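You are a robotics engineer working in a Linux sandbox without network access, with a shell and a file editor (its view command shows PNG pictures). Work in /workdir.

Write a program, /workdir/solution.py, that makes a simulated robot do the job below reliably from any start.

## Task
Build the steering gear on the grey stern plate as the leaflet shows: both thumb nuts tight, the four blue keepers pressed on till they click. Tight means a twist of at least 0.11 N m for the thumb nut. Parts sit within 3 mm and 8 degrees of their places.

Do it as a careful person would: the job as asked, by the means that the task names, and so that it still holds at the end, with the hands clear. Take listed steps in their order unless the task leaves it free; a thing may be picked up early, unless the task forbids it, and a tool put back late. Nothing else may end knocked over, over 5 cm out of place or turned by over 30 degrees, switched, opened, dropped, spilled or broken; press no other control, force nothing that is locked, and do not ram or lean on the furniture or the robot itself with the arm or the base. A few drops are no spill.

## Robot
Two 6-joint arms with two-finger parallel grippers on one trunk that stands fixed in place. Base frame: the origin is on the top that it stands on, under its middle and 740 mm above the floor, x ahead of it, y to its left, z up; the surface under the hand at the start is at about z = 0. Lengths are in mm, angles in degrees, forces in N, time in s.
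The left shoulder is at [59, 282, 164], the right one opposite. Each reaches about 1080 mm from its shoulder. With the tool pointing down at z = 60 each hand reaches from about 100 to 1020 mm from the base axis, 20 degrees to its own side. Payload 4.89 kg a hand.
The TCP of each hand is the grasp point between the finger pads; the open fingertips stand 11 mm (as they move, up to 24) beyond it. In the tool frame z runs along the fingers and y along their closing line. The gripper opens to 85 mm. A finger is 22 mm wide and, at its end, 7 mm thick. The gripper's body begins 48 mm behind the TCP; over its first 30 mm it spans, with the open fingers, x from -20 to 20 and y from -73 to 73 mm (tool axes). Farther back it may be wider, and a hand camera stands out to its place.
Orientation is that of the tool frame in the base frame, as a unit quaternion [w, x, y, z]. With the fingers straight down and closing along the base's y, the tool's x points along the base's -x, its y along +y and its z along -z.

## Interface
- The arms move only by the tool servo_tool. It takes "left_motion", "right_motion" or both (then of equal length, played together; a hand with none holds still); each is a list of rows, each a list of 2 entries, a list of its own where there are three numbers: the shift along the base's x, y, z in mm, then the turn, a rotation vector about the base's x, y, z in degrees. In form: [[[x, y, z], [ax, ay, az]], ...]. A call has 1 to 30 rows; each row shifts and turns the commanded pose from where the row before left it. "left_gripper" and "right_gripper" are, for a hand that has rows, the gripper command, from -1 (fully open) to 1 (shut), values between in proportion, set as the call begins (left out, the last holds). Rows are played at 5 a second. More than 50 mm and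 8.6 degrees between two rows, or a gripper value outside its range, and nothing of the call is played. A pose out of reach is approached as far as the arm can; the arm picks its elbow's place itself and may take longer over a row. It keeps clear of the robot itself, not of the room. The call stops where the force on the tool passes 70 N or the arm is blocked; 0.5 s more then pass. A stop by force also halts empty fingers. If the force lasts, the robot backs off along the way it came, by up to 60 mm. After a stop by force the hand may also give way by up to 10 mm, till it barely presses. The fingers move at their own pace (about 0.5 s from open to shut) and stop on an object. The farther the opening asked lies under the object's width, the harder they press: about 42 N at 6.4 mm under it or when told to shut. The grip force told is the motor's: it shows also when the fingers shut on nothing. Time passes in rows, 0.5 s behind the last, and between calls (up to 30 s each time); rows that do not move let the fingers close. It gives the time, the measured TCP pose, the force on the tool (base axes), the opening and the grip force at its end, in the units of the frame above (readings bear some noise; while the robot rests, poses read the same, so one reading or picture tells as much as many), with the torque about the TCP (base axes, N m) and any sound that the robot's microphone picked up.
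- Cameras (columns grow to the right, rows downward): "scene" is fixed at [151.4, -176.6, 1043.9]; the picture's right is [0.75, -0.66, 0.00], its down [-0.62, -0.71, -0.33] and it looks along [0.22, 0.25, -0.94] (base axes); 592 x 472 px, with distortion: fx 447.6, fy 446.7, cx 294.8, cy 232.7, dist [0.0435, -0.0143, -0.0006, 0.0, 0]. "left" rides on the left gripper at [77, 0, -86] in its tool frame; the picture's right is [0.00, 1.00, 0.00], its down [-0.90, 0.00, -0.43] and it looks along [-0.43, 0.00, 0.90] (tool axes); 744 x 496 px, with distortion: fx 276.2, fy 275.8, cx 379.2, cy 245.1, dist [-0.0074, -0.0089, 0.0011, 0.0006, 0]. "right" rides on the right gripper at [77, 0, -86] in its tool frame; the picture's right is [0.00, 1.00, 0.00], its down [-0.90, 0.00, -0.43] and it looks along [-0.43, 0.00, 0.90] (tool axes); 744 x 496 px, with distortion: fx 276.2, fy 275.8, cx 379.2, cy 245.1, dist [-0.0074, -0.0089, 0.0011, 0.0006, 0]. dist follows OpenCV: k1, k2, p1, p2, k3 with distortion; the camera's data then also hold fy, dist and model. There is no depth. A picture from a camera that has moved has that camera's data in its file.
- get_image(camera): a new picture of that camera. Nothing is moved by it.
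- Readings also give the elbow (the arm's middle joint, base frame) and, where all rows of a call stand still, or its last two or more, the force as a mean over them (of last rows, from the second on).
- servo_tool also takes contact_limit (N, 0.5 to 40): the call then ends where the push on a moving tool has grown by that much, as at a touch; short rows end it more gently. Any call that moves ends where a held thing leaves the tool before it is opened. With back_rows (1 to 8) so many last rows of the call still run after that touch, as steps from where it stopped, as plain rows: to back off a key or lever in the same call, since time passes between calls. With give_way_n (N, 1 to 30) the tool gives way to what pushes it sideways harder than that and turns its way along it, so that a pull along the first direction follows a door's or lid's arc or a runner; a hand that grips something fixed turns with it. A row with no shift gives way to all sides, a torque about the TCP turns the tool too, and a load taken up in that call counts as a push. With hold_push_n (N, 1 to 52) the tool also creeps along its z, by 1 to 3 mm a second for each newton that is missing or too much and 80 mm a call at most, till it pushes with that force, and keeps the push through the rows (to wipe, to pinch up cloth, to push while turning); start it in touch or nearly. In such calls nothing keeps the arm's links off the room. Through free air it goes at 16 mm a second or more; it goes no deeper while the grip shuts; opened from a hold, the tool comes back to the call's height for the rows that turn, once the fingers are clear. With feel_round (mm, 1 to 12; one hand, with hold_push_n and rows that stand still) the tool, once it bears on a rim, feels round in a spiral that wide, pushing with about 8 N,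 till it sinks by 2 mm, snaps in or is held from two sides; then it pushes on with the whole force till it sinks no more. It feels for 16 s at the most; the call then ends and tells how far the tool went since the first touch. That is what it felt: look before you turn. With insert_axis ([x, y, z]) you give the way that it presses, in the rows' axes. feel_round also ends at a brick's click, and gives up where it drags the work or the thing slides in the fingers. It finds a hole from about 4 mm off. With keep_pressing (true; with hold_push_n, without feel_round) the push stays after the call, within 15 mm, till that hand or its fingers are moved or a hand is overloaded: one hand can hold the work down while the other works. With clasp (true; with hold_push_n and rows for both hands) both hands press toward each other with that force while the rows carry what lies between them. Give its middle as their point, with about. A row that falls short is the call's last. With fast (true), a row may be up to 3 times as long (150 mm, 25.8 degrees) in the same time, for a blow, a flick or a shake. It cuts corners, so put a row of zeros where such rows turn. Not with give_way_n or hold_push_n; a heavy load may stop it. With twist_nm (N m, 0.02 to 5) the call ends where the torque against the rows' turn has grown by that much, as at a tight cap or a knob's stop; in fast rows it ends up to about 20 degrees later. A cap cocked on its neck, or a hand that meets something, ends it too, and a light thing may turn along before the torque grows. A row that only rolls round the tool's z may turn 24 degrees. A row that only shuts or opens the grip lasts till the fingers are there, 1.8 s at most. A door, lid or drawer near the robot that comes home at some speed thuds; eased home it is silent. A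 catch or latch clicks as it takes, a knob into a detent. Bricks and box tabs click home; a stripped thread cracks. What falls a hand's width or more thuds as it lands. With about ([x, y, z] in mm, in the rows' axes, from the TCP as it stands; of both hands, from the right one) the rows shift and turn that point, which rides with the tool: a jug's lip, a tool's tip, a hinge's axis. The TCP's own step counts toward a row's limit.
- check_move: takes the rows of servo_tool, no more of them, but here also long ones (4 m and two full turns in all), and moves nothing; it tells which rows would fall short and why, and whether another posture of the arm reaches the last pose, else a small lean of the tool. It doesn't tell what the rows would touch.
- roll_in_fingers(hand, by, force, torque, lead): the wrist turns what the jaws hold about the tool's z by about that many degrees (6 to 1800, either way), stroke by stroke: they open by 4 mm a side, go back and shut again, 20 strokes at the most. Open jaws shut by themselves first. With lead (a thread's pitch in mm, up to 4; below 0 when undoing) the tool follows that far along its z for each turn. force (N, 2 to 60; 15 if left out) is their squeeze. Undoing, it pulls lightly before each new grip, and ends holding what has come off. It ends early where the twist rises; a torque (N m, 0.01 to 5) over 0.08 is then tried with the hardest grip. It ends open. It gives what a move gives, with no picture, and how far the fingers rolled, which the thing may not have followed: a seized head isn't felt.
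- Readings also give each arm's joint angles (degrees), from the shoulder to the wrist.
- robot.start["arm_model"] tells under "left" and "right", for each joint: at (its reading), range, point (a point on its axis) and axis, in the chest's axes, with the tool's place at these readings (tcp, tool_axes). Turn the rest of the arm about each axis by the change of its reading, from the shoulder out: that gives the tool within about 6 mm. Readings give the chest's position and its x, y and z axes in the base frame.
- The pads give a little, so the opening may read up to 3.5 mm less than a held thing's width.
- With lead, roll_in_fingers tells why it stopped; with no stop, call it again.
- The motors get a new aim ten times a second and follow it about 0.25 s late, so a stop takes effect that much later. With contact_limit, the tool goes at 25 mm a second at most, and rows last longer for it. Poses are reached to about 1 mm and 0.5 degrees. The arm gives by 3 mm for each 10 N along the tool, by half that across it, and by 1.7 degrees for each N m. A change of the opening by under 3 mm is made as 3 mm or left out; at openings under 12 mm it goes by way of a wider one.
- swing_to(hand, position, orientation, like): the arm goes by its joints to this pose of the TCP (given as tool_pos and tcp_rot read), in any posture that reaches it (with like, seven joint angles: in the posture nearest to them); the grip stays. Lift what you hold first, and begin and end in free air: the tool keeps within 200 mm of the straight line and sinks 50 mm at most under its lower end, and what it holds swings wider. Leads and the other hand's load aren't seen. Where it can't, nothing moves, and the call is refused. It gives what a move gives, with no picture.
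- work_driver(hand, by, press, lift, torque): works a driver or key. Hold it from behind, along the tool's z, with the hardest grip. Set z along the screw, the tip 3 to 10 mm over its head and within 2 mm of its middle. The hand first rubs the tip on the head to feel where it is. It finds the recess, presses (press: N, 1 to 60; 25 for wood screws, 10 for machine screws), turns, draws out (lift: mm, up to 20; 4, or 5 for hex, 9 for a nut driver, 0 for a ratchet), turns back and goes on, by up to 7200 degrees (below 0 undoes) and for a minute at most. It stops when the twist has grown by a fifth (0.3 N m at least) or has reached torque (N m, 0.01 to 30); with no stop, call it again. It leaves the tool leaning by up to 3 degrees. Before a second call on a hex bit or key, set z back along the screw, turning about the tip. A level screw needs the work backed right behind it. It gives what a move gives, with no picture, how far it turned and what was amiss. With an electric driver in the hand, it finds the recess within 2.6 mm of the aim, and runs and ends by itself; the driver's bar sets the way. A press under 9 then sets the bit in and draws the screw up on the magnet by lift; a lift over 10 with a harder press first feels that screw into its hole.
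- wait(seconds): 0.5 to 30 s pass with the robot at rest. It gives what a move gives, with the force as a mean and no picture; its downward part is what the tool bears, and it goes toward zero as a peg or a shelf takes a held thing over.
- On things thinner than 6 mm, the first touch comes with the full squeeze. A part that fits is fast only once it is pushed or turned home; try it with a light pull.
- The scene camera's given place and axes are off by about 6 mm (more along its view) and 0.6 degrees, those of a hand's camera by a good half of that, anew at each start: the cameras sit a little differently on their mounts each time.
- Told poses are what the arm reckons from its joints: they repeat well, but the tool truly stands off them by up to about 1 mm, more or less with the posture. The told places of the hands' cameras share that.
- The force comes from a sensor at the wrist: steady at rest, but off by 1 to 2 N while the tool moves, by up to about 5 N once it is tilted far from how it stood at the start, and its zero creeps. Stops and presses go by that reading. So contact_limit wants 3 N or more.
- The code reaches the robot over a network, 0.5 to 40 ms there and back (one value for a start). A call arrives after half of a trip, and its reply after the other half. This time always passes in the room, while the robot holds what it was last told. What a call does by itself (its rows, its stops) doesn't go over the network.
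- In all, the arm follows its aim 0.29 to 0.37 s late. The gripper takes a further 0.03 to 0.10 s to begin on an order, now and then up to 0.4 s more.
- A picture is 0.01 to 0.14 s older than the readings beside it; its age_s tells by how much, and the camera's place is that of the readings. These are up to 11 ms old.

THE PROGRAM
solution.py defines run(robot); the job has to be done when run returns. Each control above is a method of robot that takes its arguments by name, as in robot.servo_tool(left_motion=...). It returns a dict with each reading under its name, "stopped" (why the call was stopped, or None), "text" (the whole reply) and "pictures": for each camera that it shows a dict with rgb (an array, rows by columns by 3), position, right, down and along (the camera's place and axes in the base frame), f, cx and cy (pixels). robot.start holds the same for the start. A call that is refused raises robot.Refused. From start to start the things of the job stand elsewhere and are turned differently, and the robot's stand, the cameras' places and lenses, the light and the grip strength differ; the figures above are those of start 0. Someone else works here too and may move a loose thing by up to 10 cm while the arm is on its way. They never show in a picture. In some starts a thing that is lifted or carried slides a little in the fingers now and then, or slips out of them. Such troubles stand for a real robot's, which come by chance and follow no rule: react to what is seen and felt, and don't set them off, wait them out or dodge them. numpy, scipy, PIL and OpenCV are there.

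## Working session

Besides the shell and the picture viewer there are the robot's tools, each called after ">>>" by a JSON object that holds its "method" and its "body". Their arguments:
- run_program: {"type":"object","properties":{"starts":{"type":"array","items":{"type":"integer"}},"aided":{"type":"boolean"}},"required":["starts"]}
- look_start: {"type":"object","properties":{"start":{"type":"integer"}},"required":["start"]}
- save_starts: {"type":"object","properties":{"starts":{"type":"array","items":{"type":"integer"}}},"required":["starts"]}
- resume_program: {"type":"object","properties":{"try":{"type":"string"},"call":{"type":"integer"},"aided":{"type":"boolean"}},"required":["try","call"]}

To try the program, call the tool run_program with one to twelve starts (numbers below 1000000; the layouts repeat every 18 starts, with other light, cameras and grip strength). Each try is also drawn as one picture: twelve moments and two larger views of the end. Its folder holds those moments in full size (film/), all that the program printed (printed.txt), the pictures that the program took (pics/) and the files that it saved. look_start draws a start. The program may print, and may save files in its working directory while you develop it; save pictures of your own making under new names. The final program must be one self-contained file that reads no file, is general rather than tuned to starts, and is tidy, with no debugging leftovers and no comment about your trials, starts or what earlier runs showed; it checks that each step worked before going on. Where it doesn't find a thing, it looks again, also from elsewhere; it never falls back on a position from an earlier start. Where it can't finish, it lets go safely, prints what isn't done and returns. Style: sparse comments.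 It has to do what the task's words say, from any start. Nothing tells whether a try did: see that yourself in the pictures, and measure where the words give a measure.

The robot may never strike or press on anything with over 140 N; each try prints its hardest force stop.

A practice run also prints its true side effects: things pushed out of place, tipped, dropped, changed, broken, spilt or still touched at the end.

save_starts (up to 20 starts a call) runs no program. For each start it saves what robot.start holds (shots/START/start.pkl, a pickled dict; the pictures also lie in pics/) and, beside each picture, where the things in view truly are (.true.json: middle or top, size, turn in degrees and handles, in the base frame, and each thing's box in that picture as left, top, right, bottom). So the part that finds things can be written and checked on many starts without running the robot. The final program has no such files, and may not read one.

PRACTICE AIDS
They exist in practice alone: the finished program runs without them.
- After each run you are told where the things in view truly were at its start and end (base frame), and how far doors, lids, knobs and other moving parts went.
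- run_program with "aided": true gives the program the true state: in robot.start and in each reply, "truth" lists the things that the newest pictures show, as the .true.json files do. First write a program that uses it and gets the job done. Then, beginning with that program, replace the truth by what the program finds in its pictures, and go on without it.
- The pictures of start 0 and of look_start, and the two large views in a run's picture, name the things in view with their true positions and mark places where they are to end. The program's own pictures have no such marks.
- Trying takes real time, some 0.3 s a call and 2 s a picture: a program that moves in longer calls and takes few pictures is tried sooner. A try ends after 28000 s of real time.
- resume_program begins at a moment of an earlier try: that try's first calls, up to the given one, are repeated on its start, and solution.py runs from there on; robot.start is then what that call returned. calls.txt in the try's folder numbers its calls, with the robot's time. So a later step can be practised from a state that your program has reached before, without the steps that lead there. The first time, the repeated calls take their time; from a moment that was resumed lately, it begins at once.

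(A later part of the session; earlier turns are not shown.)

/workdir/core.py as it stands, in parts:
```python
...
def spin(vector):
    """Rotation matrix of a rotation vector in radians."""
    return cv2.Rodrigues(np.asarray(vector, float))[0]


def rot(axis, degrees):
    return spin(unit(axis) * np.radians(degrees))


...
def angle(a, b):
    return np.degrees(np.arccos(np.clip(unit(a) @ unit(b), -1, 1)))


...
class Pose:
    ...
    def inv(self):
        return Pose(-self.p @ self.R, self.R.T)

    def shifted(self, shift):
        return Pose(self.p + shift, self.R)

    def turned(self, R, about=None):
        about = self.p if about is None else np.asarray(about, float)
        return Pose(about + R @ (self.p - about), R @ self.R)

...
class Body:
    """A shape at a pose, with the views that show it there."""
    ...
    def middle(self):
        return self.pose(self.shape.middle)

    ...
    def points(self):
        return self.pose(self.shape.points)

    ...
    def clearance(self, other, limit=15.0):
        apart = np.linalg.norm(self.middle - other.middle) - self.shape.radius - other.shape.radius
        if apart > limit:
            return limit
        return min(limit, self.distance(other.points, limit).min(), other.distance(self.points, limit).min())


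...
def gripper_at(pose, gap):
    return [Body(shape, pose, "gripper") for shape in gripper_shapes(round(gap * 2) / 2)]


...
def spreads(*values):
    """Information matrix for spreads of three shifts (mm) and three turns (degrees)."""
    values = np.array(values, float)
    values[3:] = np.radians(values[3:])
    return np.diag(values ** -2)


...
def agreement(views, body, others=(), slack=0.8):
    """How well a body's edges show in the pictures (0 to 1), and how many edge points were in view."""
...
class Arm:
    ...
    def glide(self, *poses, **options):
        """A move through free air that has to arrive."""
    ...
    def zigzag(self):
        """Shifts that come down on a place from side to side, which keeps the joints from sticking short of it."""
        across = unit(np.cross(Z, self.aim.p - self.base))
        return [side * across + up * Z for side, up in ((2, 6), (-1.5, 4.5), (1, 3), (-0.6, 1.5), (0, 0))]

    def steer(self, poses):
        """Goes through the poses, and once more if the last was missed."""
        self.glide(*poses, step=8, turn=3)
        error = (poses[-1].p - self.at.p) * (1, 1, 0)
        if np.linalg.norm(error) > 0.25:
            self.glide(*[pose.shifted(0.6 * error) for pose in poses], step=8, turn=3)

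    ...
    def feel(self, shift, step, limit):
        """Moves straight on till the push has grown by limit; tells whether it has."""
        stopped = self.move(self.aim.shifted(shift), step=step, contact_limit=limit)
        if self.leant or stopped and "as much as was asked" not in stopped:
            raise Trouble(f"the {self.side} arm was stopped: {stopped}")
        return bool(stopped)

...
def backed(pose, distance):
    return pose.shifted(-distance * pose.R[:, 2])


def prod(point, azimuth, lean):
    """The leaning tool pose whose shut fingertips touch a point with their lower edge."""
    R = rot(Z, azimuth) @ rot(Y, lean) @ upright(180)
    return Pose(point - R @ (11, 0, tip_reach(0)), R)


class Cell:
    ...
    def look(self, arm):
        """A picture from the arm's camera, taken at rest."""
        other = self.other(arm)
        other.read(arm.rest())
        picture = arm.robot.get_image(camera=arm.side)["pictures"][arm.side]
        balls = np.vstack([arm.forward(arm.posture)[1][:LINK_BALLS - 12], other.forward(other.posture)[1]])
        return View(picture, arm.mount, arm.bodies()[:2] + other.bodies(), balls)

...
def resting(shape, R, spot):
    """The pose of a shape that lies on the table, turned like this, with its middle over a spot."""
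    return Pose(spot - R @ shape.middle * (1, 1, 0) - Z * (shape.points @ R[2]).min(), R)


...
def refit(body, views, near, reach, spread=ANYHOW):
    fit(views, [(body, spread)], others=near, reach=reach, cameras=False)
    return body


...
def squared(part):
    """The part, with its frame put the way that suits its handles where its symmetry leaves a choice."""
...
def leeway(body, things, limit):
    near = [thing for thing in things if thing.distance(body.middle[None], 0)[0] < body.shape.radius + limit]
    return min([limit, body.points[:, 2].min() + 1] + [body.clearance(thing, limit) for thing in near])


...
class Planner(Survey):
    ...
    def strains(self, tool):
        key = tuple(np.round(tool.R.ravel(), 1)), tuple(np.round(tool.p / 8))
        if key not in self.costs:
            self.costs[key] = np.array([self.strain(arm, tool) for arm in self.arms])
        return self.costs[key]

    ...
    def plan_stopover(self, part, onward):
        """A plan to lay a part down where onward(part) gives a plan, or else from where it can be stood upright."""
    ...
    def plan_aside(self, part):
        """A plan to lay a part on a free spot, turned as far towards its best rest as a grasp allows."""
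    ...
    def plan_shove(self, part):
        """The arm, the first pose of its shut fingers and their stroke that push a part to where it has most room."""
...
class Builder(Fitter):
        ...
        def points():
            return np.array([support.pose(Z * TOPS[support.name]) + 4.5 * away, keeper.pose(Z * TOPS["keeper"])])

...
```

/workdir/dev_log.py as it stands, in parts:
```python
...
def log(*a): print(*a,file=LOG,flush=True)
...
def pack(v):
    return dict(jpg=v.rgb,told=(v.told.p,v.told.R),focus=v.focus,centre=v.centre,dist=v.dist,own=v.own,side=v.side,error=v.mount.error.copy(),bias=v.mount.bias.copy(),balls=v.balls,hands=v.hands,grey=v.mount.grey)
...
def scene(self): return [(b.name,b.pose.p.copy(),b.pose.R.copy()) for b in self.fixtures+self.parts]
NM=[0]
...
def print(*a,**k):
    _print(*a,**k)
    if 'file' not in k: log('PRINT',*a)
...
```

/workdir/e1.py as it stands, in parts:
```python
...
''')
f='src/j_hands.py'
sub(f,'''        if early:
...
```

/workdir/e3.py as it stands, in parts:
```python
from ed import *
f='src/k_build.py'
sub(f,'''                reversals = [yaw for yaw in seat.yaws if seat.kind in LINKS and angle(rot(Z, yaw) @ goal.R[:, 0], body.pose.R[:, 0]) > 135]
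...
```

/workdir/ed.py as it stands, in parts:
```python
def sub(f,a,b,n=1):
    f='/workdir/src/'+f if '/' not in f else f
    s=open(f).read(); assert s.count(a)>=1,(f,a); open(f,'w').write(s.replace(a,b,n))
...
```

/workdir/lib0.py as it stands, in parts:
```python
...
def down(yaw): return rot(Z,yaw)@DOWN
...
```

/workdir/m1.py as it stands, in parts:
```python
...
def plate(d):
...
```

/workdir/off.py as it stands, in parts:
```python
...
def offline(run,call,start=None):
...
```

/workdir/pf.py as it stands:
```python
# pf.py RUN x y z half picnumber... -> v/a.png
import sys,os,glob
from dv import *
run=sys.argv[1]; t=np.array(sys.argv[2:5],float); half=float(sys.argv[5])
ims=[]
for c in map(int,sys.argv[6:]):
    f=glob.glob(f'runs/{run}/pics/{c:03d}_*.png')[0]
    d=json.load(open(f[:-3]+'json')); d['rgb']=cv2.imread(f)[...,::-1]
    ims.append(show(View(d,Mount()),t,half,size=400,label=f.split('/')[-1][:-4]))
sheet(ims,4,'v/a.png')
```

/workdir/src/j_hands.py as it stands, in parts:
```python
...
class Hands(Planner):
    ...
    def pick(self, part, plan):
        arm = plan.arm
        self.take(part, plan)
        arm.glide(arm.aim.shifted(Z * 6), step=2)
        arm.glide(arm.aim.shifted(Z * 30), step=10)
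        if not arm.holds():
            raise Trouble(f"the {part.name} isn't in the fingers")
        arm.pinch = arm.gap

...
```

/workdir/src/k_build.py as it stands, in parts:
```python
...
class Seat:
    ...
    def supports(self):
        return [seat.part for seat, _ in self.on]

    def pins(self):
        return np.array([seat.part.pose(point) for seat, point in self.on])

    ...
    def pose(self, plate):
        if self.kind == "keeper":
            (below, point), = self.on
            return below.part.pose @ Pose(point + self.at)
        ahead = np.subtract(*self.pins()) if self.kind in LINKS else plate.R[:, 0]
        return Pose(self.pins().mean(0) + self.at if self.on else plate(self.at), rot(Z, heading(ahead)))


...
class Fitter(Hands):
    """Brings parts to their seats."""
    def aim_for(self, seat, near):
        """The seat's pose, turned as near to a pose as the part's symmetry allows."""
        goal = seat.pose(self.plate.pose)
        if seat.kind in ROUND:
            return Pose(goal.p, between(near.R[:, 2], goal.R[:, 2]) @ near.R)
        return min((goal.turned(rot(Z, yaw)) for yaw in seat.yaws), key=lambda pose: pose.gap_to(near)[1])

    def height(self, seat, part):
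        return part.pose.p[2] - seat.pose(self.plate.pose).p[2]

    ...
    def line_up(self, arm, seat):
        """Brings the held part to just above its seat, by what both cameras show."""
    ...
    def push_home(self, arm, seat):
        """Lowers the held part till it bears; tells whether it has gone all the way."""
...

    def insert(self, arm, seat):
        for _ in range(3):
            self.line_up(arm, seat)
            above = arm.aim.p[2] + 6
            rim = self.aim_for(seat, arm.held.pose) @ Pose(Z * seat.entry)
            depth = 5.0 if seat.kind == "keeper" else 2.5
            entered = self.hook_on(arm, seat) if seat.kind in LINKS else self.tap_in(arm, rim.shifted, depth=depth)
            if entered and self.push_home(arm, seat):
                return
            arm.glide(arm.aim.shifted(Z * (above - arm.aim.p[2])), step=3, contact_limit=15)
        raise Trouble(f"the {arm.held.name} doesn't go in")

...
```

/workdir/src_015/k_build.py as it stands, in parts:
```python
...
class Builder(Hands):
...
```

View /workdir/v/a.png

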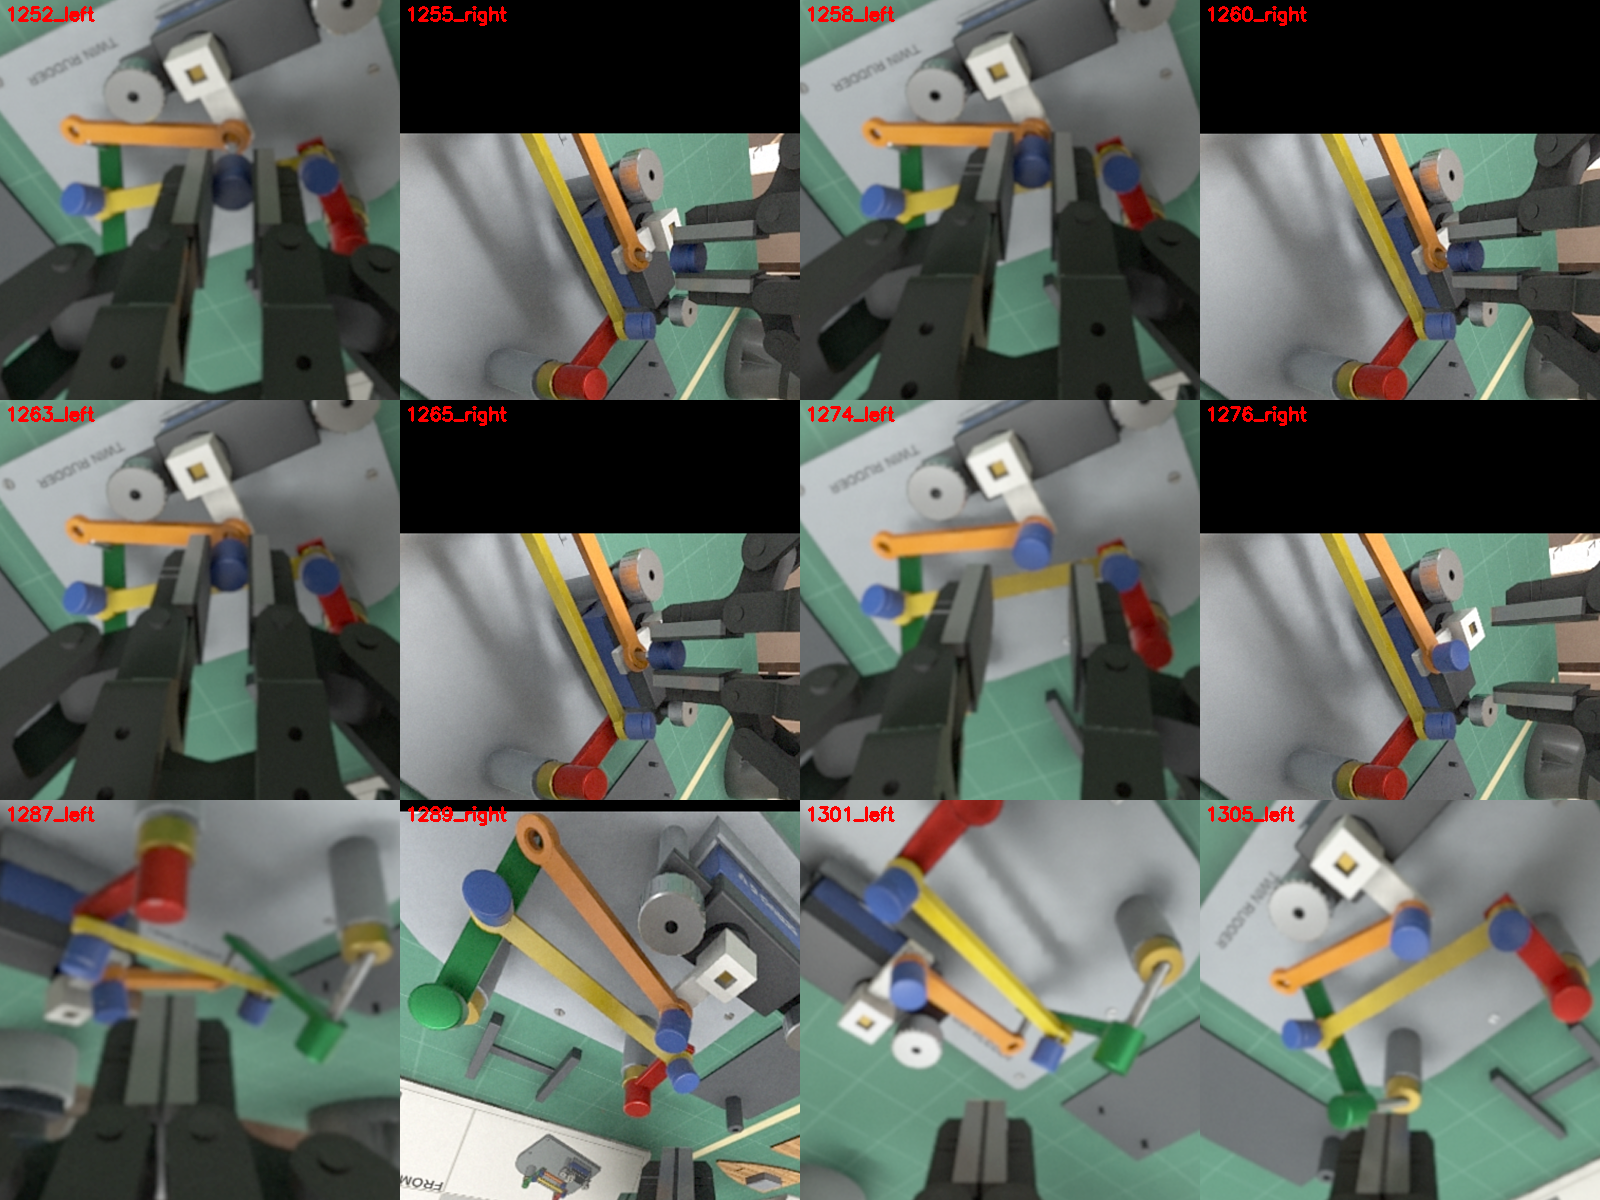

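```bash
cd /workdir && export OMP_NUM_THREADS=1 && python3 pf.py 041_start91 325 20 45 90 1176 1187 1190 1212 1216 1220 1224 1233 2>&1 | tail -3; cp v/a.png v/b.png; python3 pf.py 041_start91 315 45 70 70 2284 2300 2302 2305 2307 2317 2319 2333 2>&1 | tail -3
```

```text
(no output)
```

View /workdir/v/b.png

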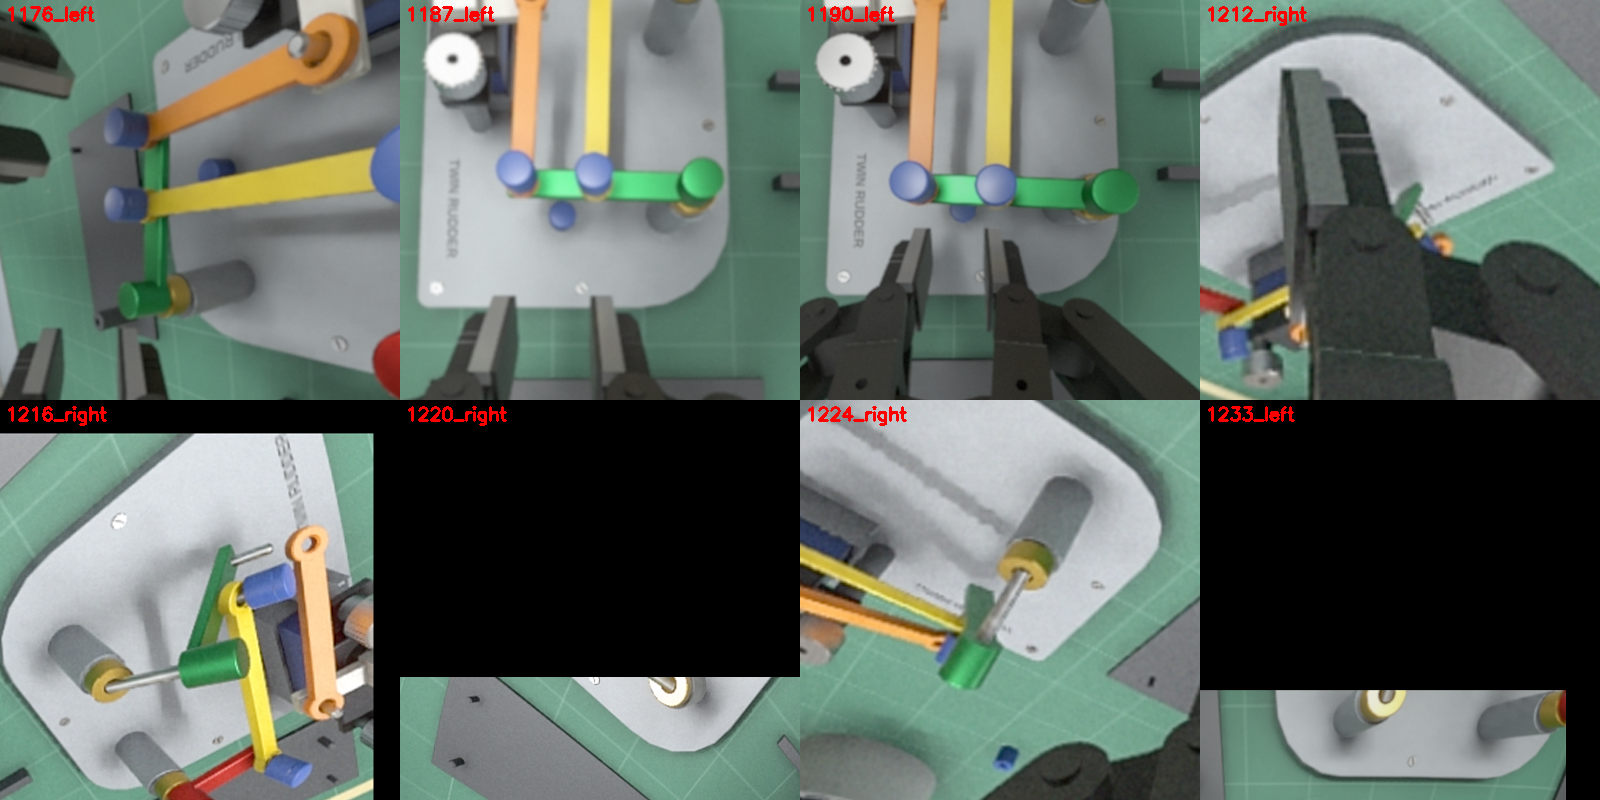

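View /workdir/v/a.png

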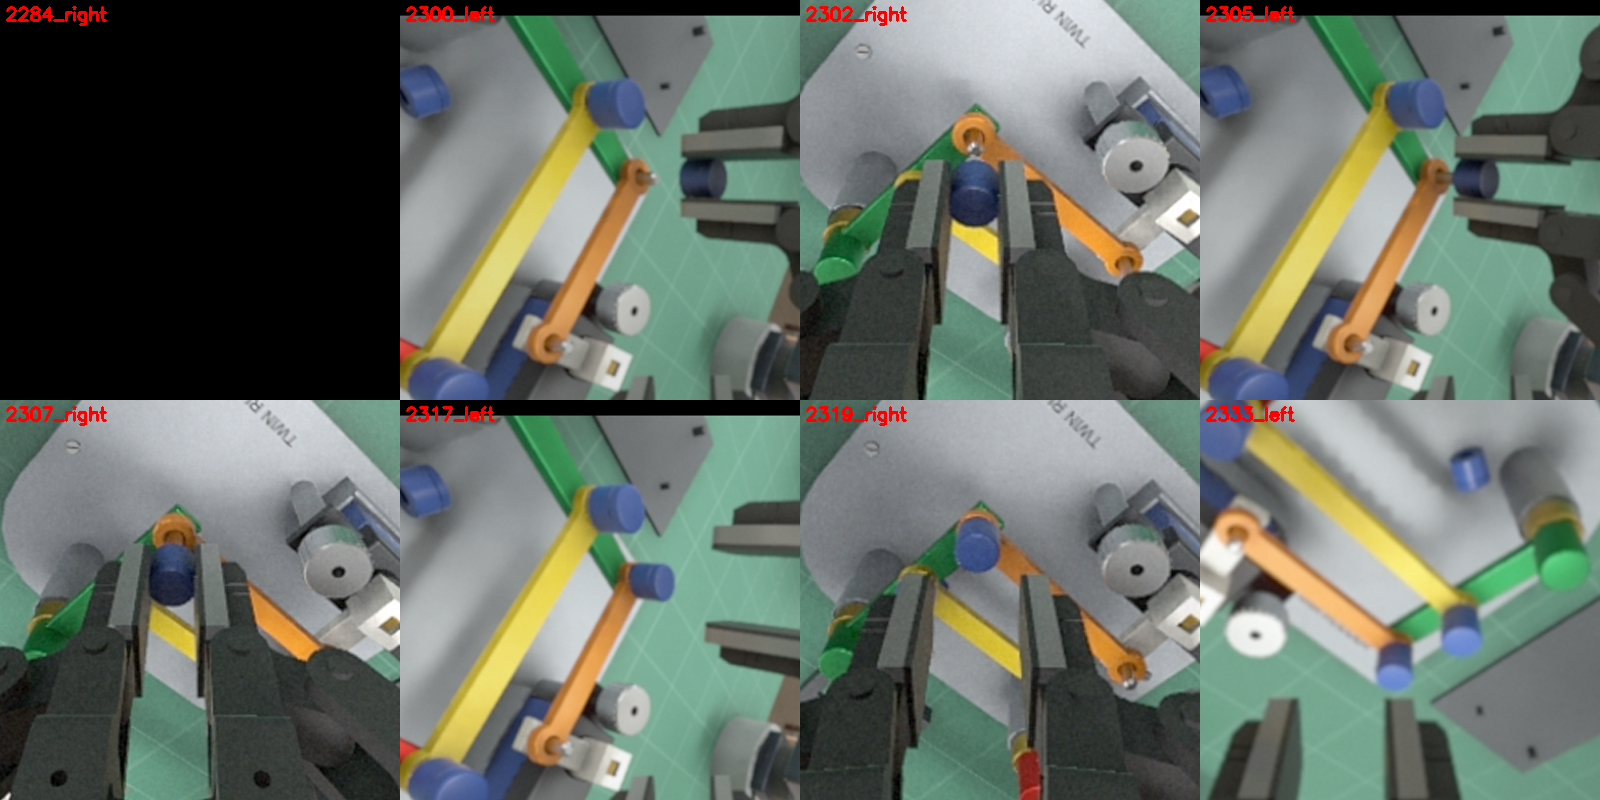

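```bash
cd /workdir && cat src/f_cell.py
```

```text
# ---------------------------------------------------------------- moving about

OPEN = 85.2
LINK_BALLS, FOREARM_BALLS, FOREARM_BERTH = 36, range(16, 31), 24.0
CARRYING_FLOOR = 42.0


def block(x0, x1, y0, y1, top, frame=Pose()):
    return Body(Shape([(x0, x1, y0, y1, 0, top)], step=100), frame, "zone")


def viewpoint(target, azimuth, slant, distance, roll=0.0, squint=14.0):
    """The tool pose whose camera sees a target from a compass direction, slant off the vertical."""
    frame = rot(Z, azimuth - 180) @ rot(Y, -slant)
    R = frame @ rot(Z, roll) @ rot(Y, squint) @ DOWN
    return Pose(np.asarray(target) + distance * frame[:, 2] - R @ CAMERA.p, R)


def backed(pose, distance):
    return pose.shifted(-distance * pose.R[:, 2])


def prod(point, azimuth, lean):
    """The leaning tool pose whose shut fingertips touch a point with their lower edge."""
    R = rot(Z, azimuth) @ rot(Y, lean) @ upright(180)
    return Pose(point - R @ (11, 0, tip_reach(0)), R)


class Cell:
    """Both arms, what stands round them, and moves that keep clear of it."""

    def __init__(self, robot):
        self.arms = [Arm(robot, side) for side in SIDES]
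        self.fixtures, self.parts = [Body(TRUNK, Pose(), "trunk")], []
        mast = Body(Shape([], [(0, 0, 35, -100, 1000)], step=20), Pose((0, 0, 110), rot(Y, -18.5)), "zone")
        self.zones = [mast, block(-400, 260, -300, 300, 300, Pose((0, 0, 850)))]
        self.floor, self.caution = 285.0, 0.0
        self.random = np.random.default_rng(0)

    def other(self, arm):
        return self.arms[arm is self.arms[0]]

    def things(self, *but):
        """All that is known to stand on the table."""
        held = [arm.held for arm in self.arms]
        return [body for body in self.fixtures + self.parts if body not in but and body not in held]

    def room(self, arm, joints, gap=None, hand=True, alone=False, low=False):
        """The arm's least clearance at each set of joint angles.

        Without hand, the fingers may be near things; if alone, the other arm is left out; if low, the floor is.
        """
        balls = np.array([arm.balls(q, gap) for q in joints])
        own = np.linalg.norm(balls[:, :13, None, :3] - balls[:, None, LINK_BALLS - 5:, :3], axis=3)
        own = (own - balls[:, :13, None, 3] - balls[:, None, LINK_BALLS - 5:, 3]).min((1, 2))
        balls = balls[:, 3:]
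        centres, radii = balls[..., :3].reshape(-1, 3), balls[..., 3]
        room = balls[..., 2].copy()
        room[:, LINK_BALLS - 3:] -= 0 if low else CARRYING_FLOOR if arm.held else self.floor
        berth = FOREARM_BERTH * np.isin(np.arange(3, 3 + room.shape[1]), FOREARM_BALLS)
        for body in self.things():
            room = np.minimum(room, body.distance(centres, 110).reshape(room.shape) - berth * (body.name != "trunk"))
        if not hand:
            room[:, LINK_BALLS - 3:] = np.inf
        for body in self.zones:
            room = np.minimum(room, body.distance(centres, 110).reshape(room.shape))
        other = self.other(arm)
        theirs = np.vstack([other.balls(q) for q in [other.posture] + other.booked])[:3 if alone else None]
        room = np.minimum(room, (cdist(centres, theirs[:, :3]) - theirs[:, 3]).min(1).reshape(room.shape))
        return np.minimum((room - radii).min(1), own)

    def clear(self, arm, pose, margin=8.0, **options):
        q = arm.joints(pose)
        return q is not None and self.room(arm, [q], **options)[0] > margin

    def ascent(self, arm, pose, level, least=-np.inf):
        """Poses that rise from a pose to a level, never with less room than least: straight up, or else drifting aside."""
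        height = max(level - pose.p[2], 0)
        rises = np.linspace(0, height, int(np.ceil(height / 25)) + 1)
        drifts = [(begin, rot(Z, yaw) @ X) for begin in (50, 20) if begin < height for yaw in range(0, 360, 45)]
        for begin, drift in [(height, X)] + drifts:
            poses = [pose.shifted(Z * rise + 1.3 * drift * max(0, rise - begin)) for rise in rises]
            joints = [arm.joints(pose, strict=False) for pose in poses]
            if all(q is not None for q in joints):
                room = self.room(arm, joints, hand=False)
                aside = [q for q, rise in zip(joints, rises) if rise > begin]
                if room.min() > np.clip(room[0] - 1, least, 6) and (not aside or self.room(arm, aside, low=True).min() > 9):
                    return poses
        return None

    def routes(self, arm, goal):
        """Ways to a pose, shortest first: up, across by the joints, down."""
        def across(*stops):
            joints = np.vstack([np.linspace(a, b, 2 + int(np.abs((b - a) / (3, 3, 3, 5, 6, 8)).max()))[1:]
                                for a, b in zip(stops, stops[1:])])
            if all(self.room(arm, some).min() > 9 for some in (stops, joints[::4], joints)) and all(map(arm.regular, joints)):
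                return [arm.forward(q)[0] for q in joints]

        ends = []
        for level in (0, 70, 90, 115, 145, 180, 230, 320, 400):
            up = self.ascent(arm, arm.aim, level)
            down = up and self.ascent(arm, goal, level, least=0)
            if down and (len(up) + len(down) > 2 or not level):
                ends.append((up[1:], arm.joints(up[-1], strict=False), arm.joints(down[-1], strict=False), down[-2::-1]))
                middle = across(*ends[-1][1:3])
                if middle:
                    yield up[1:] + middle + down[-2::-1]
        ends = [end for end in ends if self.room(arm, end[1:3]).min() > 9]
        for attempt in range(150 if ends else 0):
            up, a, b, down = ends[self.random.integers(len(ends))]
            vias = [a + (b - a) * share + self.random.normal((0, -12, -12, -10, 0, 0), (25, 20, 20, 25, 15, 20))
                    for share in np.sort(self.random.random(1 + attempt % 2))]
            middle = across(a, *np.clip(vias, *arm.limits.T), b)
            if middle:
                yield up + middle + down

    def travel(self, arm, goal, shoo=True):
        """Takes the tool to a pose; the other arm makes way if it has to."""
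        if max(arm.aim.gap_to(goal)) < 0.01:
            return
        for route in itertools.islice(self.routes(arm, goal), 6):
            if arm.allowed(route):
                return arm.follow(thinned(arm.aim, route))
        if not shoo:
            raise Trouble(f"the {arm.side} arm finds no way")
        self.make_way(arm, [goal])
        self.travel(arm, goal, shoo=False)

    def approach(self, arm, poses):
        """Takes the tool to the first of these poses, with the other arm out of the way of them all."""
        self.make_way(arm, poses, 30)
        self.travel(arm, poses[0])
        if not arm.allowed(poses[1:]):
            self.make_way(arm, poses, 90)

    def parking(self, arm):
        """Joint angles at which an arm may wait."""
        places = [np.array([q1, q2, q3, q2 + q3 + lift, 90, arm.posture[5] * 0.5]) for q1 in range(-160, 101, 20)
                  for q2, q3, lift in ((-10, 100, 0), (-35, 115, 30), (-10, 70, 60))]
        return [q for q, room in zip(places, self.room(arm, places, alone=True)) if room > 30]

    def unfold(self, arm):
        """Swings an arm that has come into a strange posture to a parking place."""
        def merit(q):
            return min(self.room(arm, np.linspace(arm.posture, q, 20)[1:]).min(), 25) - 0.05 * np.abs(q - arm.posture).sum()

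        if not arm.regular(arm.posture):
            any(arm.swing(q) for q in sorted(self.parking(arm), key=merit, reverse=True)[:5])

    def make_way(self, arm, poses, wanted=60.0):
        """Parks the other arm well away from where this one is and from these poses of it."""
        other, wanted = self.other(arm), wanted + self.caution
        joints = [q for q in (arm.joints(pose, strict=False) for pose in poses) if q is not None]
        joints += [q + (arm.posture - q) * share for q in joints[:1] for share in (0.25, 0.5, 0.75, 1)]
        swept = np.vstack([arm.balls(q)[3:] for q in joints])

        def apart(q):
            balls = other.balls(q)[3:]
            return (cdist(balls[:, :3], swept[:, :3]) - balls[:, 3:] - swept[:, 3]).min()

        here, places = other.posture, self.parking(other)
        merit = [min(apart(q), wanted) - 0.05 * np.abs(q - here)[:4].sum() for q in places]
        for i in np.argsort(merit)[::-1][:8]:
            if merit[i] <= min(apart(here), wanted):
                return
            try:
                return self.travel(other, other.forward(places[i])[0], shoo=False)
            except Trouble:
                continue

    def look(self, arm):
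        """A picture from the arm's camera, taken at rest."""
        other = self.other(arm)
        other.read(arm.rest())
        picture = arm.robot.get_image(camera=arm.side)["pictures"][arm.side]
        balls = np.vstack([arm.forward(arm.posture)[1][:LINK_BALLS - 12], other.forward(other.posture)[1]])
        return View(picture, arm.mount, arm.bodies()[:2] + other.bodies(), balls)

    def look_from(self, choices, shoo=True):
        """A list with a picture from the first of these (arm, pose) that can be reached, if any can."""
        tries = 0
        for arm, pose in choices:
            if tries < 4 and self.clear(arm, pose, 10, alone=shoo):
                tries += 1
                try:
                    self.travel(arm, pose, shoo)
                except Trouble:
                    continue
                return [self.look(arm)]
        return []


def thinned(start, route):
    """The route with only as many poses as the rows need."""
    kept, skipped = [start], []
    for pose, after in zip(route, route[1:]):
        skipped.append(pose.p)
        distance, turn = kept[-1].gap_to(after)
        line = unit(after.p - kept[-1].p + 1e-9)
        if distance > 47 or turn > 8.2 or np.linalg.norm(np.cross(skipped - kept[-1].p, line), axis=1).max() > 1:
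            kept.append(pose)
            skipped = []
    return kept[1:] + route[-1:]
```

```bash
cd /workdir; grep -n "^def \|^[A-Z_, ]* = " src/d_vision.py src/g_find.py src/b_shape.py src/a_geom.py | cut -c1-170; grep -n "def refit" -A14 src/g_find.py; grep -n "def spreads" -A8 src/d_vision.py; grep -n "def fit" -A12 src/d_vision.py; sed -n 1,103p src/c_parts.py | grep -n "def tiller_shape" -A10; sed -n 84,103p src/c_parts.py; tail -22 dev_log.py | cut -c1-200; cat off.py
```

```text
src/d_vision.py:4:def nudge(step):
src/d_vision.py:8:def spreads(*values):
src/d_vision.py:15:def spreads_in(frame, *values):
src/d_vision.py:20:ARM_SCATTER = spreads(0.4, 0.4, 0.4, 0.1, 0.1, 0.1)
src/d_vision.py:21:MOUNT_SCATTER = spreads(3, 3, 5, 0.4, 0.4, 0.4)
src/d_vision.py:24:def in_sight(eye, points, bodies, balls):
src/d_vision.py:158:def fit(views, loose, fixed=(), others=(), reach=6.0, mounts=False, cameras=True):
src/d_vision.py:213:def agreement(views, body, others=(), slack=0.8):
src/g_find.py:5:def greenness(rgb):
src/g_find.py:10:def sample(image, uv):
src/g_find.py:15:def mean_map(views, images, points):
src/g_find.py:26:def guess_plate(views):
src/g_find.py:44:def guess_leaflet(views, plate):
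src/g_find.py:64:def plate_grey(views, plate):
src/g_find.py:72:VOXEL = 3.0
src/g_find.py:73:GREY_KINDS = ("servo", "horn", "nut")
src/g_find.py:74:SURE = 0.66
src/g_find.py:75:SERVO_TIPPED = [rot(Z, yaw) @ rot(X, tip) for tip in (63, -63, 142, -157) for yaw in (0, 180)]
src/g_find.py:76:ANYHOW, SEATED = spreads(4, 4, 4, 10, 10, 10), spreads(0.2, 0.2, 1, 0.3, 0.3, 10)
src/g_find.py:79:def colour_masks(view, behind):
src/g_find.py:110:def ballot(view, known, kinds):
src/g_find.py:125:def clouds(views, known, kinds, low, high):
src/g_find.py:150:def clumps(cloud, known, margin):
src/g_find.py:164:def coloured_core(kind):
src/g_find.py:172:def long_axis(points):
src/g_find.py:176:def resting(shape, R, spot):
src/g_find.py:181:def servo_guesses(clump, near, rests):
src/g_find.py:198:def guesses(kind, clump, near):
src/g_find.py:223:def headroom(body, near):
src/g_find.py:235:def fitness(body, views, near):
src/g_find.py:243:def best_views(views, body, others, count):
src/g_find.py:255:def refit(body, views, near, reach, spread=ANYHOW):
src/g_find.py:260:def settle(bodies, views, near):
src/g_find.py:277:def identify(kind, clump, views, known):
src/g_find.py:293:def find_parts(views, known, wanted, low, high):
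src/b_shape.py:4:def spaced(length, step):
src/a_geom.py:15:X, Y, Z = np.eye(3)
src/a_geom.py:16:DOWN = np.diag([-1.0, 1.0, -1.0])
src/a_geom.py:17:SIDES = ("left", "right")
src/a_geom.py:26:def unit(v):
src/a_geom.py:31:def spin(vector):
src/a_geom.py:36:def rot(axis, degrees):
src/a_geom.py:40:def rotvec(matrix):
src/a_geom.py:44:def between(a, b):
src/a_geom.py:52:def angle(a, b):
src/a_geom.py:56:def heading(v):
src/a_geom.py:60:def wrap(degrees, period=360.0):
255:def refit(body, views, near, reach, spread=ANYHOW):
256-    fit(views, [(body, spread)], others=near, reach=reach, cameras=False)
257-    return body
258-
259-
260-def settle(bodies, views, near):
261-    """The best of these guesses once they are fitted to the views, and its fitness."""
262-    def ranked(bodies):
263-        return sorted(((body, fitness(body, views, near)) for body in bodies), key=lambda pair: -pair[1])
264-
265-    leaders = [body for body, _ in ranked(refit(body, views, near, 14 if body.name == "servo" else 6) for body in bodies)[:3]]
266-    best, score = leaders[0], 0.0
267-    for _ in range(3):
268-        ways = np.vstack([best.pose.R.T, -best.pose.R.T])
269-        leaders += [Body(best.shape, best.pose.shifted(4 * way), best.name) for way in ways]
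8:def spreads(*values):
9-    """Information matrix for spreads of three shifts (mm) and three turns (degrees)."""
10-    values = np.array(values, float)
11-    values[3:] = np.radians(values[3:])
12-    return np.diag(values ** -2)
13-
14-
15:def spreads_in(frame, *values):
16-    axes = np.kron(np.eye(2), frame)
17-    return axes @ spreads(*values) @ axes.T
18-
19-
20-ARM_SCATTER = spreads(0.4, 0.4, 0.4, 0.1, 0.1, 0.1)
21-MOUNT_SCATTER = spreads(3, 3, 5, 0.4, 0.4, 0.4)
22-
23-
158:def fit(views, loose, fixed=(), others=(), reach=6.0, mounts=False, cameras=True):
159-    """Moves bodies, and the cameras a little, till the bodies' edges lie on edges in the pictures.
160-
161-    loose pairs each body that may move with the information matrix of its present pose. Fixed bodies
162-    steady the cameras; others only hide things. With mounts, the cameras' mounts are found too.
163-    """
164-    bodies = [body for body, _ in loose] + list(fixed)
165-    starts = [(body.middle, body.pose.R) for body, _ in loose]
166-    shared = list({id(view.mount): view.mount for view in views}.values()) if mounts else []
167-    first_view = len(loose) + len(shared)
168-    prior = linalg.block_diag(*[info for _, info in loose], *[MOUNT_SCATTER] * len(shared),
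169-                              *[ARM_SCATTER * (1 if cameras else 1e4)] * len(views))
170-    images = [view.smooth() for view in views]
15:def tiller_shape(length, pins):
16-    return Shape([(-length, 0, -5.8, 5.8, 0, ARM_THICK)],
17-                 [(0, 0, 8, 0, 17.8), (0, 0, 2.9, -32.7, 0)]
18-                 + [(-x, 0, 2.2, ARM_THICK, 18.6) for x in pins], step=1.2)
19-
20-
21-def link_shape(half):
22-    return Shape([(-half, half, -4.5, 4.5, 0, 4.3)], [(x, 0, 7, 0, 4.3) for x in (-half, half)],
23-                 [(x, 0, 2.8, z, side) for x in (-half, half) for z, side in ((4.3, 1), (0, -1))], step=1.2)
24-
25-
@functools.lru_cache(maxsize=None)
def gripper_shapes(gap):
    """The fingers, the rest of the hand, and its camera."""
    def both(half_width, inner, outer, z0, z1):
        return [(-half_width, half_width, inner, outer, z0, z1), (-half_width, half_width, -outer, -inner, z0, z1)]

    h, tip = gap / 2, tip_reach(gap)
    fingers = Shape(both(11, h, h + 7.5, tip - 38, tip) + both(8, h + 7.5, h + 13.5, tip - 38, tip - 6), step=2)
    links = both(12, h, h + 25, tip - 44, tip - 37)
    for back in (56, 68, 80, 92, 104):
        outer = np.interp(back, (54, 90), (h + 32, max(68, h + 31)))
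        links += both(20, max(0.0, h * (110 - back) / 70 - 8), outer, tip - back, tip - back + 12)
    hand = Shape(links + [(-20, 20, -40, 40, -104, -48), (-55, -34, -19, 19, -121, -82)], [(0, 0, 38, -200, -103)],
                 step=7)
    return fingers, hand, CAMERA_CASE


def gripper_at(pose, gap):
    return [Body(shape, pose, "gripper") for shape in gripper_shapes(round(gap * 2) / 2)]

        seats=[(all_.index(s.part) if s.part else None,bool(s.fast)) for s in b.seats],model=b.arms[0].robot.start['arm_model'],last=[p.tolist() for p in b.last_seen],call=NCALL[0])
_next=Builder.next_step
def next_step(self):
    r=_next(self); log('STEP',r and r[0],'call',NCALL[0],'t',T[0],'cpu',round(time.process_time()))
    pickle.dump(state(self),open(f's{NCALL[0]:04d}.pkl','wb')); return r
Builder.next_step=next_step
_review=Builder.review; _round=Survey.look_round; LAST=[None]
def look_round(self,*a): LAST[0]=_round(self,*a); return LAST[0]
Survey.look_round=look_round
def review(self):
    before=scene(self); _review(self); NM[0]+=1; views=LAST[0]
    pickle.dump(dict(views=[pack(v) for v in views],before=before,after=scene(self),part=1,supports=[]),open(f'r{NM[0]:02d}.pkl','wb'))
    log(f'REVIEW r{NM[0]:02d}',len(views),*[f"{s.kind[:3]} {agreement(views,s.part,self.things(),1.0)[0]:.2f} {rel(s.part.pose.p).round(1)}"+(f" y{heading(s.part.pose.R[:,0])-heading(self.plate.pose.R
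Builder.review=review
def dev_run(robot,job):
    global B
    B=Builder(Spy(robot))
    try: job(B)
    except Exception: log(traceback.format_exc()); _print(traceback.format_exc()[-600:])
    B.finish()
    _print('calls',NCALL[0],'time',T[0],'cpu',round(time.process_time()))
def run(robot): dev_run(robot,lambda b:b.build())
# offline Builder from a recorded state
from dv import *
def offline(run,call,start=None):
    S=load(f'/workdir/runs/{run}/s{call:04d}.pkl')
    st=load(f'/workdir/shots/{int(run.split("start")[1])%18}/start.pkl')
    class R:
        start=st; Refused=KeyError
        def check_move(**k): return dict(text='')
    b=Builder(R); bodies=[Body(ALLSH[n],Pose(p,Rm),n) for n,p,Rm in S['scene']]
    b.fixtures=[x for x in bodies if x.name not in SHAPES]; b.parts=[x for x in bodies if x.name in SHAPES]
    b.plate=[x for x in bodies if x.name=='plate'][0]; frame=b.plate.pose
    b.zones+=[block(*box,frame) for box in SURROUNDS]; b.floor=ABOVE_ALL
    for seat,(i,fast) in zip(b.seats,S['seats']):
        if i is not None: seat.part,seat.fast=bodies[i],fast; b.fitted.append(seat.part)
    return b
```

```bash
cd /workdir && export OMP_NUM_THREADS=1 && cp -r src src_041 && cat > e4.py <<'EOF'
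from ed import *
f='src/k_build.py'
sub(f,'''    def insert(self, arm, seat):
''','''    def on_pin(self, seat, keeper):
        """Whether the cameras show the held keeper on its pin: it may also stand on top of it and press the arm down."""
        (support,), pin = seat.supports(), seat.pins()[0]
        views, things = [self.look(arm) for arm in self.arms], self.things(support)
        spoke = (pin - support.pose.p) * (1, 1, 0)
        dip = np.cross(Z, spoke) * (pin[2] - keeper.pose.p[2]) / (spoke @ spoke)
        rivals = [refit(Body(support.shape, support.pose.turned(spin(dip * share))), views, things, 4, spreads(1, 1, 1, 2, 2, 2))
                  for share in (0, 0.5, 1)]
        support.pose = max(rivals, key=lambda body: agreement(views, body, things, slack=1.0)[0]).pose
        return self.height(seat, keeper) < seat.entry - 2.5

    def insert(self, arm, seat):
''')
sub(f,'''            if entered and self.push_home(arm, seat):
''','''            if entered and self.push_home(arm, seat) and (seat.kind != "keeper" or arm.clicked or self.on_pin(seat, arm.held)):
''')
f='src/j_hands.py'
sub(f,'''        arm.glide(arm.aim.shifted(Z * 6), step=2)
        arm.glide(arm.aim.shifted(Z * 30), step=10)
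''','''        rising = [body for rise in range(10, 90, 10) for body in gripper_at(arm.aim.shifted(Z * rise), plan.width)]
        if any(leeway(body, self.fitted, 2) < 1 for body in rising):
            arm.glide(arm.aim.shifted(Z * 2), step=2)
            arm.glide(backed(arm.aim, 90), step=8)
        else:
            arm.glide(arm.aim.shifted(Z * 6), step=2)
            arm.glide(arm.aim.shifted(Z * 30), step=10)
''')
EOF
python3 e4.py && cat > dev_exp.py <<'EOF'
_on=Fitter.on_pin; TAG=['real']
def on_pin(self,seat,keeper):
    before=scene(self); h0=self.height(seat,keeper); got=[]; lk=self.look
    self.look=lambda arm:(got.append(lk(arm)),got[-1])[1]
    try: r=_on(self,seat,keeper)
    finally: del self.look
    NM[0]+=1; al=self.fixtures+self.parts
    pickle.dump(dict(views=[pack(v) for v in got],before=before,after=scene(self),part=al.index(keeper),supports=[al.index(b) for b in seat.supports()],point=seat.on[0][1],tag=TAG[0]),open(f'o{NM[0]:02d}.pkl','wb'))
    log(f'ONPIN o{NM[0]:02d}',TAG[0],seat.supports()[0].name,seat.on[0][1][0],f'felt {h0:.1f} seen {self.height(seat,keeper):.1f} tilt {angle(seat.supports()[0].pose.R[:,2],Z):.1f}',r)
    return r
Fitter.on_pin=on_pin
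_insert=Fitter.insert; RNG=np.random.default_rng()
def insert(self,arm,seat):
    if seat.kind=='keeper':
        for k in range({-70:3,-40:1,30:1}[seat.on[0][1][0]]):
            self.line_up(arm,seat); above=arm.aim.p[2]+6
            rim=self.aim_for(seat,arm.held.pose)@Pose(Z*seat.entry)
            off=rot(Z,RNG.uniform(0,360))@X*2.8
            arm.steer([rim.shifted(off+1.5*Z+shift)@arm.grasp.inv() for shift in arm.zigzag()])
            t=arm.feel(-Z*8,0.7,5); d=9-self.height(seat,arm.held); F=arm.force[2]
            ok=d>5 and self.push_home(arm,seat)
            log(f'EXP off {off} tap {d:.1f} {t} F {F} push {9-self.height(seat,arm.held):.1f} {ok}')
            TAG[0]='aside'; self.on_pin(seat,arm.held); TAG[0]='real'
            arm.glide(arm.aim.shifted(Z*(above-arm.aim.p[2])),step=3,contact_limit=15)
    return _insert(self,arm,seat)
Fitter.insert=insert
_next2=Builder.next_step
def next_step2(self):
    r=_next2(self); return None if r and r[0].startswith('press') else r
Builder.next_step=next_step2
EOF
python3 build.py dev_log.py dev_exp.py && cat > t_pick.py <<'EOF'
from off import *
import time
b=offline('040_start86',1083); P=b.plate.pose
k=[x for x in b.things(*b.fitted) if x.name=='keeper'][0]
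seat=b.seats[-1]; goal=seat.pose(P)
for at,R in (((-53,-52,12),np.eye(3)),((-14,-30,12),rot(Z,67)@rot(X,90)),((-237,34,0),np.eye(3))):
    k.pose=resting(k.shape,R,P(at)) if at[2]==0 else Pose(resting(k.shape,R,P(at)*(1,1,0)).p+Z*12,R); squared(k)
    t=time.time(); b.costs={}
    on=lambda body:b.plan(body,goal,seat.yaws,seat.steepest,b.things(k))
    plan=on(k) or b.plan_stopover(k,on) or b.plan_aside(k)
    if plan:
        tool=k.pose@plan.tool; t1=time.time()
        rising=[body for rise in range(10,90,10) for body in gripper_at(tool.shifted(Z*rise),plan.width)]
        print(at,k.middle,'lean',angle(tool.R[:,2],-Z),'overhang',min(leeway(body,b.fitted,2) for body in rising),round(time.time()-t1,2))
    else: print(at,k.middle,'no plan; shove',b.plan_shove(k))
    print(' time',round(time.time()-t,1))
EOF
timeout 300 python3 t_pick.py 2>&1 | tail -12 | cut -c1-250
```

```text
(-53, -52, 12) [317.55  16.66  18.25] lean 29.999999999999993 overhang -3.72905060897034 0.02
 time 12.4
(-14, -30, 12) [356.56  38.65  18.84] no plan; shove None
 time 27.8
(-237, 34, 0) [133.6  102.71   5.99] lean 0.0 overhang 2 0.0
 time 0.4
```

```bash
cd /workdir && export OMP_NUM_THREADS=1 && cat > t_sh.py <<'EOF'
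from off import *
import time
b=offline('040_start86',1083); P=b.plate.pose
k=[x for x in b.things(*b.fitted) if x.name=='keeper'][0]
R=rot(Z,67)@rot(X,90)
k.pose=Pose(resting(k.shape,R,P((-14,-30,12))*(1,1,0)).p+Z*12,R); squared(k)
things=b.things(k); ground=k.points[:,2].min(); print('ground',ground,[(t.name,round(k.clearance(t,30),1)) for t in things if k.clearance(t,30)<30])
snug=leeway(Body(k.shape,k.pose.shifted(2*Z)),things,0.3)-0.3
tall=np.vstack([t.points for t in things]); tall=tall[tall[:,2]>ground+3]-k.middle
def openness(shift): return (np.hypot(*(tall-shift)[:,:2].T)-np.minimum(0.6*tall[:,2],45)).min()+np.hypot(*shift[:2])/8
print('open0',openness(0*Z))
def room(tool):
    f,*h=gripper_at(tool,0); return leeway(f,things,2),min(leeway(x,things,4) for x in h)
for yaw in range(0,360,30):
    way=rot(Z,yaw)@X
    shifts=list(itertools.takewhile(lambda s:leeway(Body(k.shape,k.pose.shifted(s+2*Z)),things,1)>snug,np.outer(range(6,85,6),way)))
    best=[]
    for lean,az in itertools.product((0,25,45,60),range(0,360,30)):
        start=np.r_[k.middle[:2],k.middle[2]]
        tool=next((t for t in (prod(start-way*back,az,lean) for back in range(8,90,2)) if gripper_at(t,0)[0].clearance(k,3)>2.5),None)
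        rs=np.array([room(backed(tool,bk)) for bk in (0,15,30,50,75)]).min(0)
        if rs[0]>0.8 and rs[1]>2.5:
            n=len(list(itertools.takewhile(lambda s:(lambda r:r[0]>0.8 and r[1]>2.5)(room(tool.shifted(s+3*way))),shifts)))
            best.append((lean,az,n,round(float(b.strains(tool).min()),1)))
    print(yaw,len(shifts),[round(float(openness(s))) for s in shifts],best)
EOF
(timeout 500 python3 t_sh.py > v/sh.txt 2>&1 &) ; sleep 100; cut -c1-330 v/sh.txt
```

```text
ground 11.995430011336142 [('plate', np.float64(-0.1)), ('bush', np.float64(16.3)), ('green tiller', np.float64(16.3))]
open0 -23.151129768620805
0 14 [-25, -25, -23, -20, -16, -11, -5, 1, 7, 13, 19, 26, 32, 39] []
30 14 [-22, -19, -15, -10, -5, 0, 6, 12, 19, 25, 26, 29, 31, 35] []
60 14 [-19, -14, -9, -3, 3, 8, 4, 0, -3, -6, -8, -9, -8, -6] []
90 11 [-17, -11, -7, -6, -6, -5, -5, -5, -10, -14, -18] []
120 14 [-16, -14, -16, -18, -21, -23, -26, -25, -21, -24, -22, -19, -20, -20] []
150 11 [-17, -18, -22, -27, -25, -27, -22, -16, -19, -24, -19] []
180 14 [-19, -20, -25, -28, -26, -24, -18, -20, -24, -22, -19, -13, -9, -4] []
210 14 [-22, -23, -28, -34, -35, -32, -34, -28, -25, -26, -25, -20, -15, -9] [(25, 60, 0, 0.1), (45, 0, 0, 0.2)]
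240 14 [-25, -25, -26, -28, -29, -27, -24, -19, -14, -8, -1, 5, 11, 18] []
270 1 [-27] []
300 0 [] []
330 0 [] []
```

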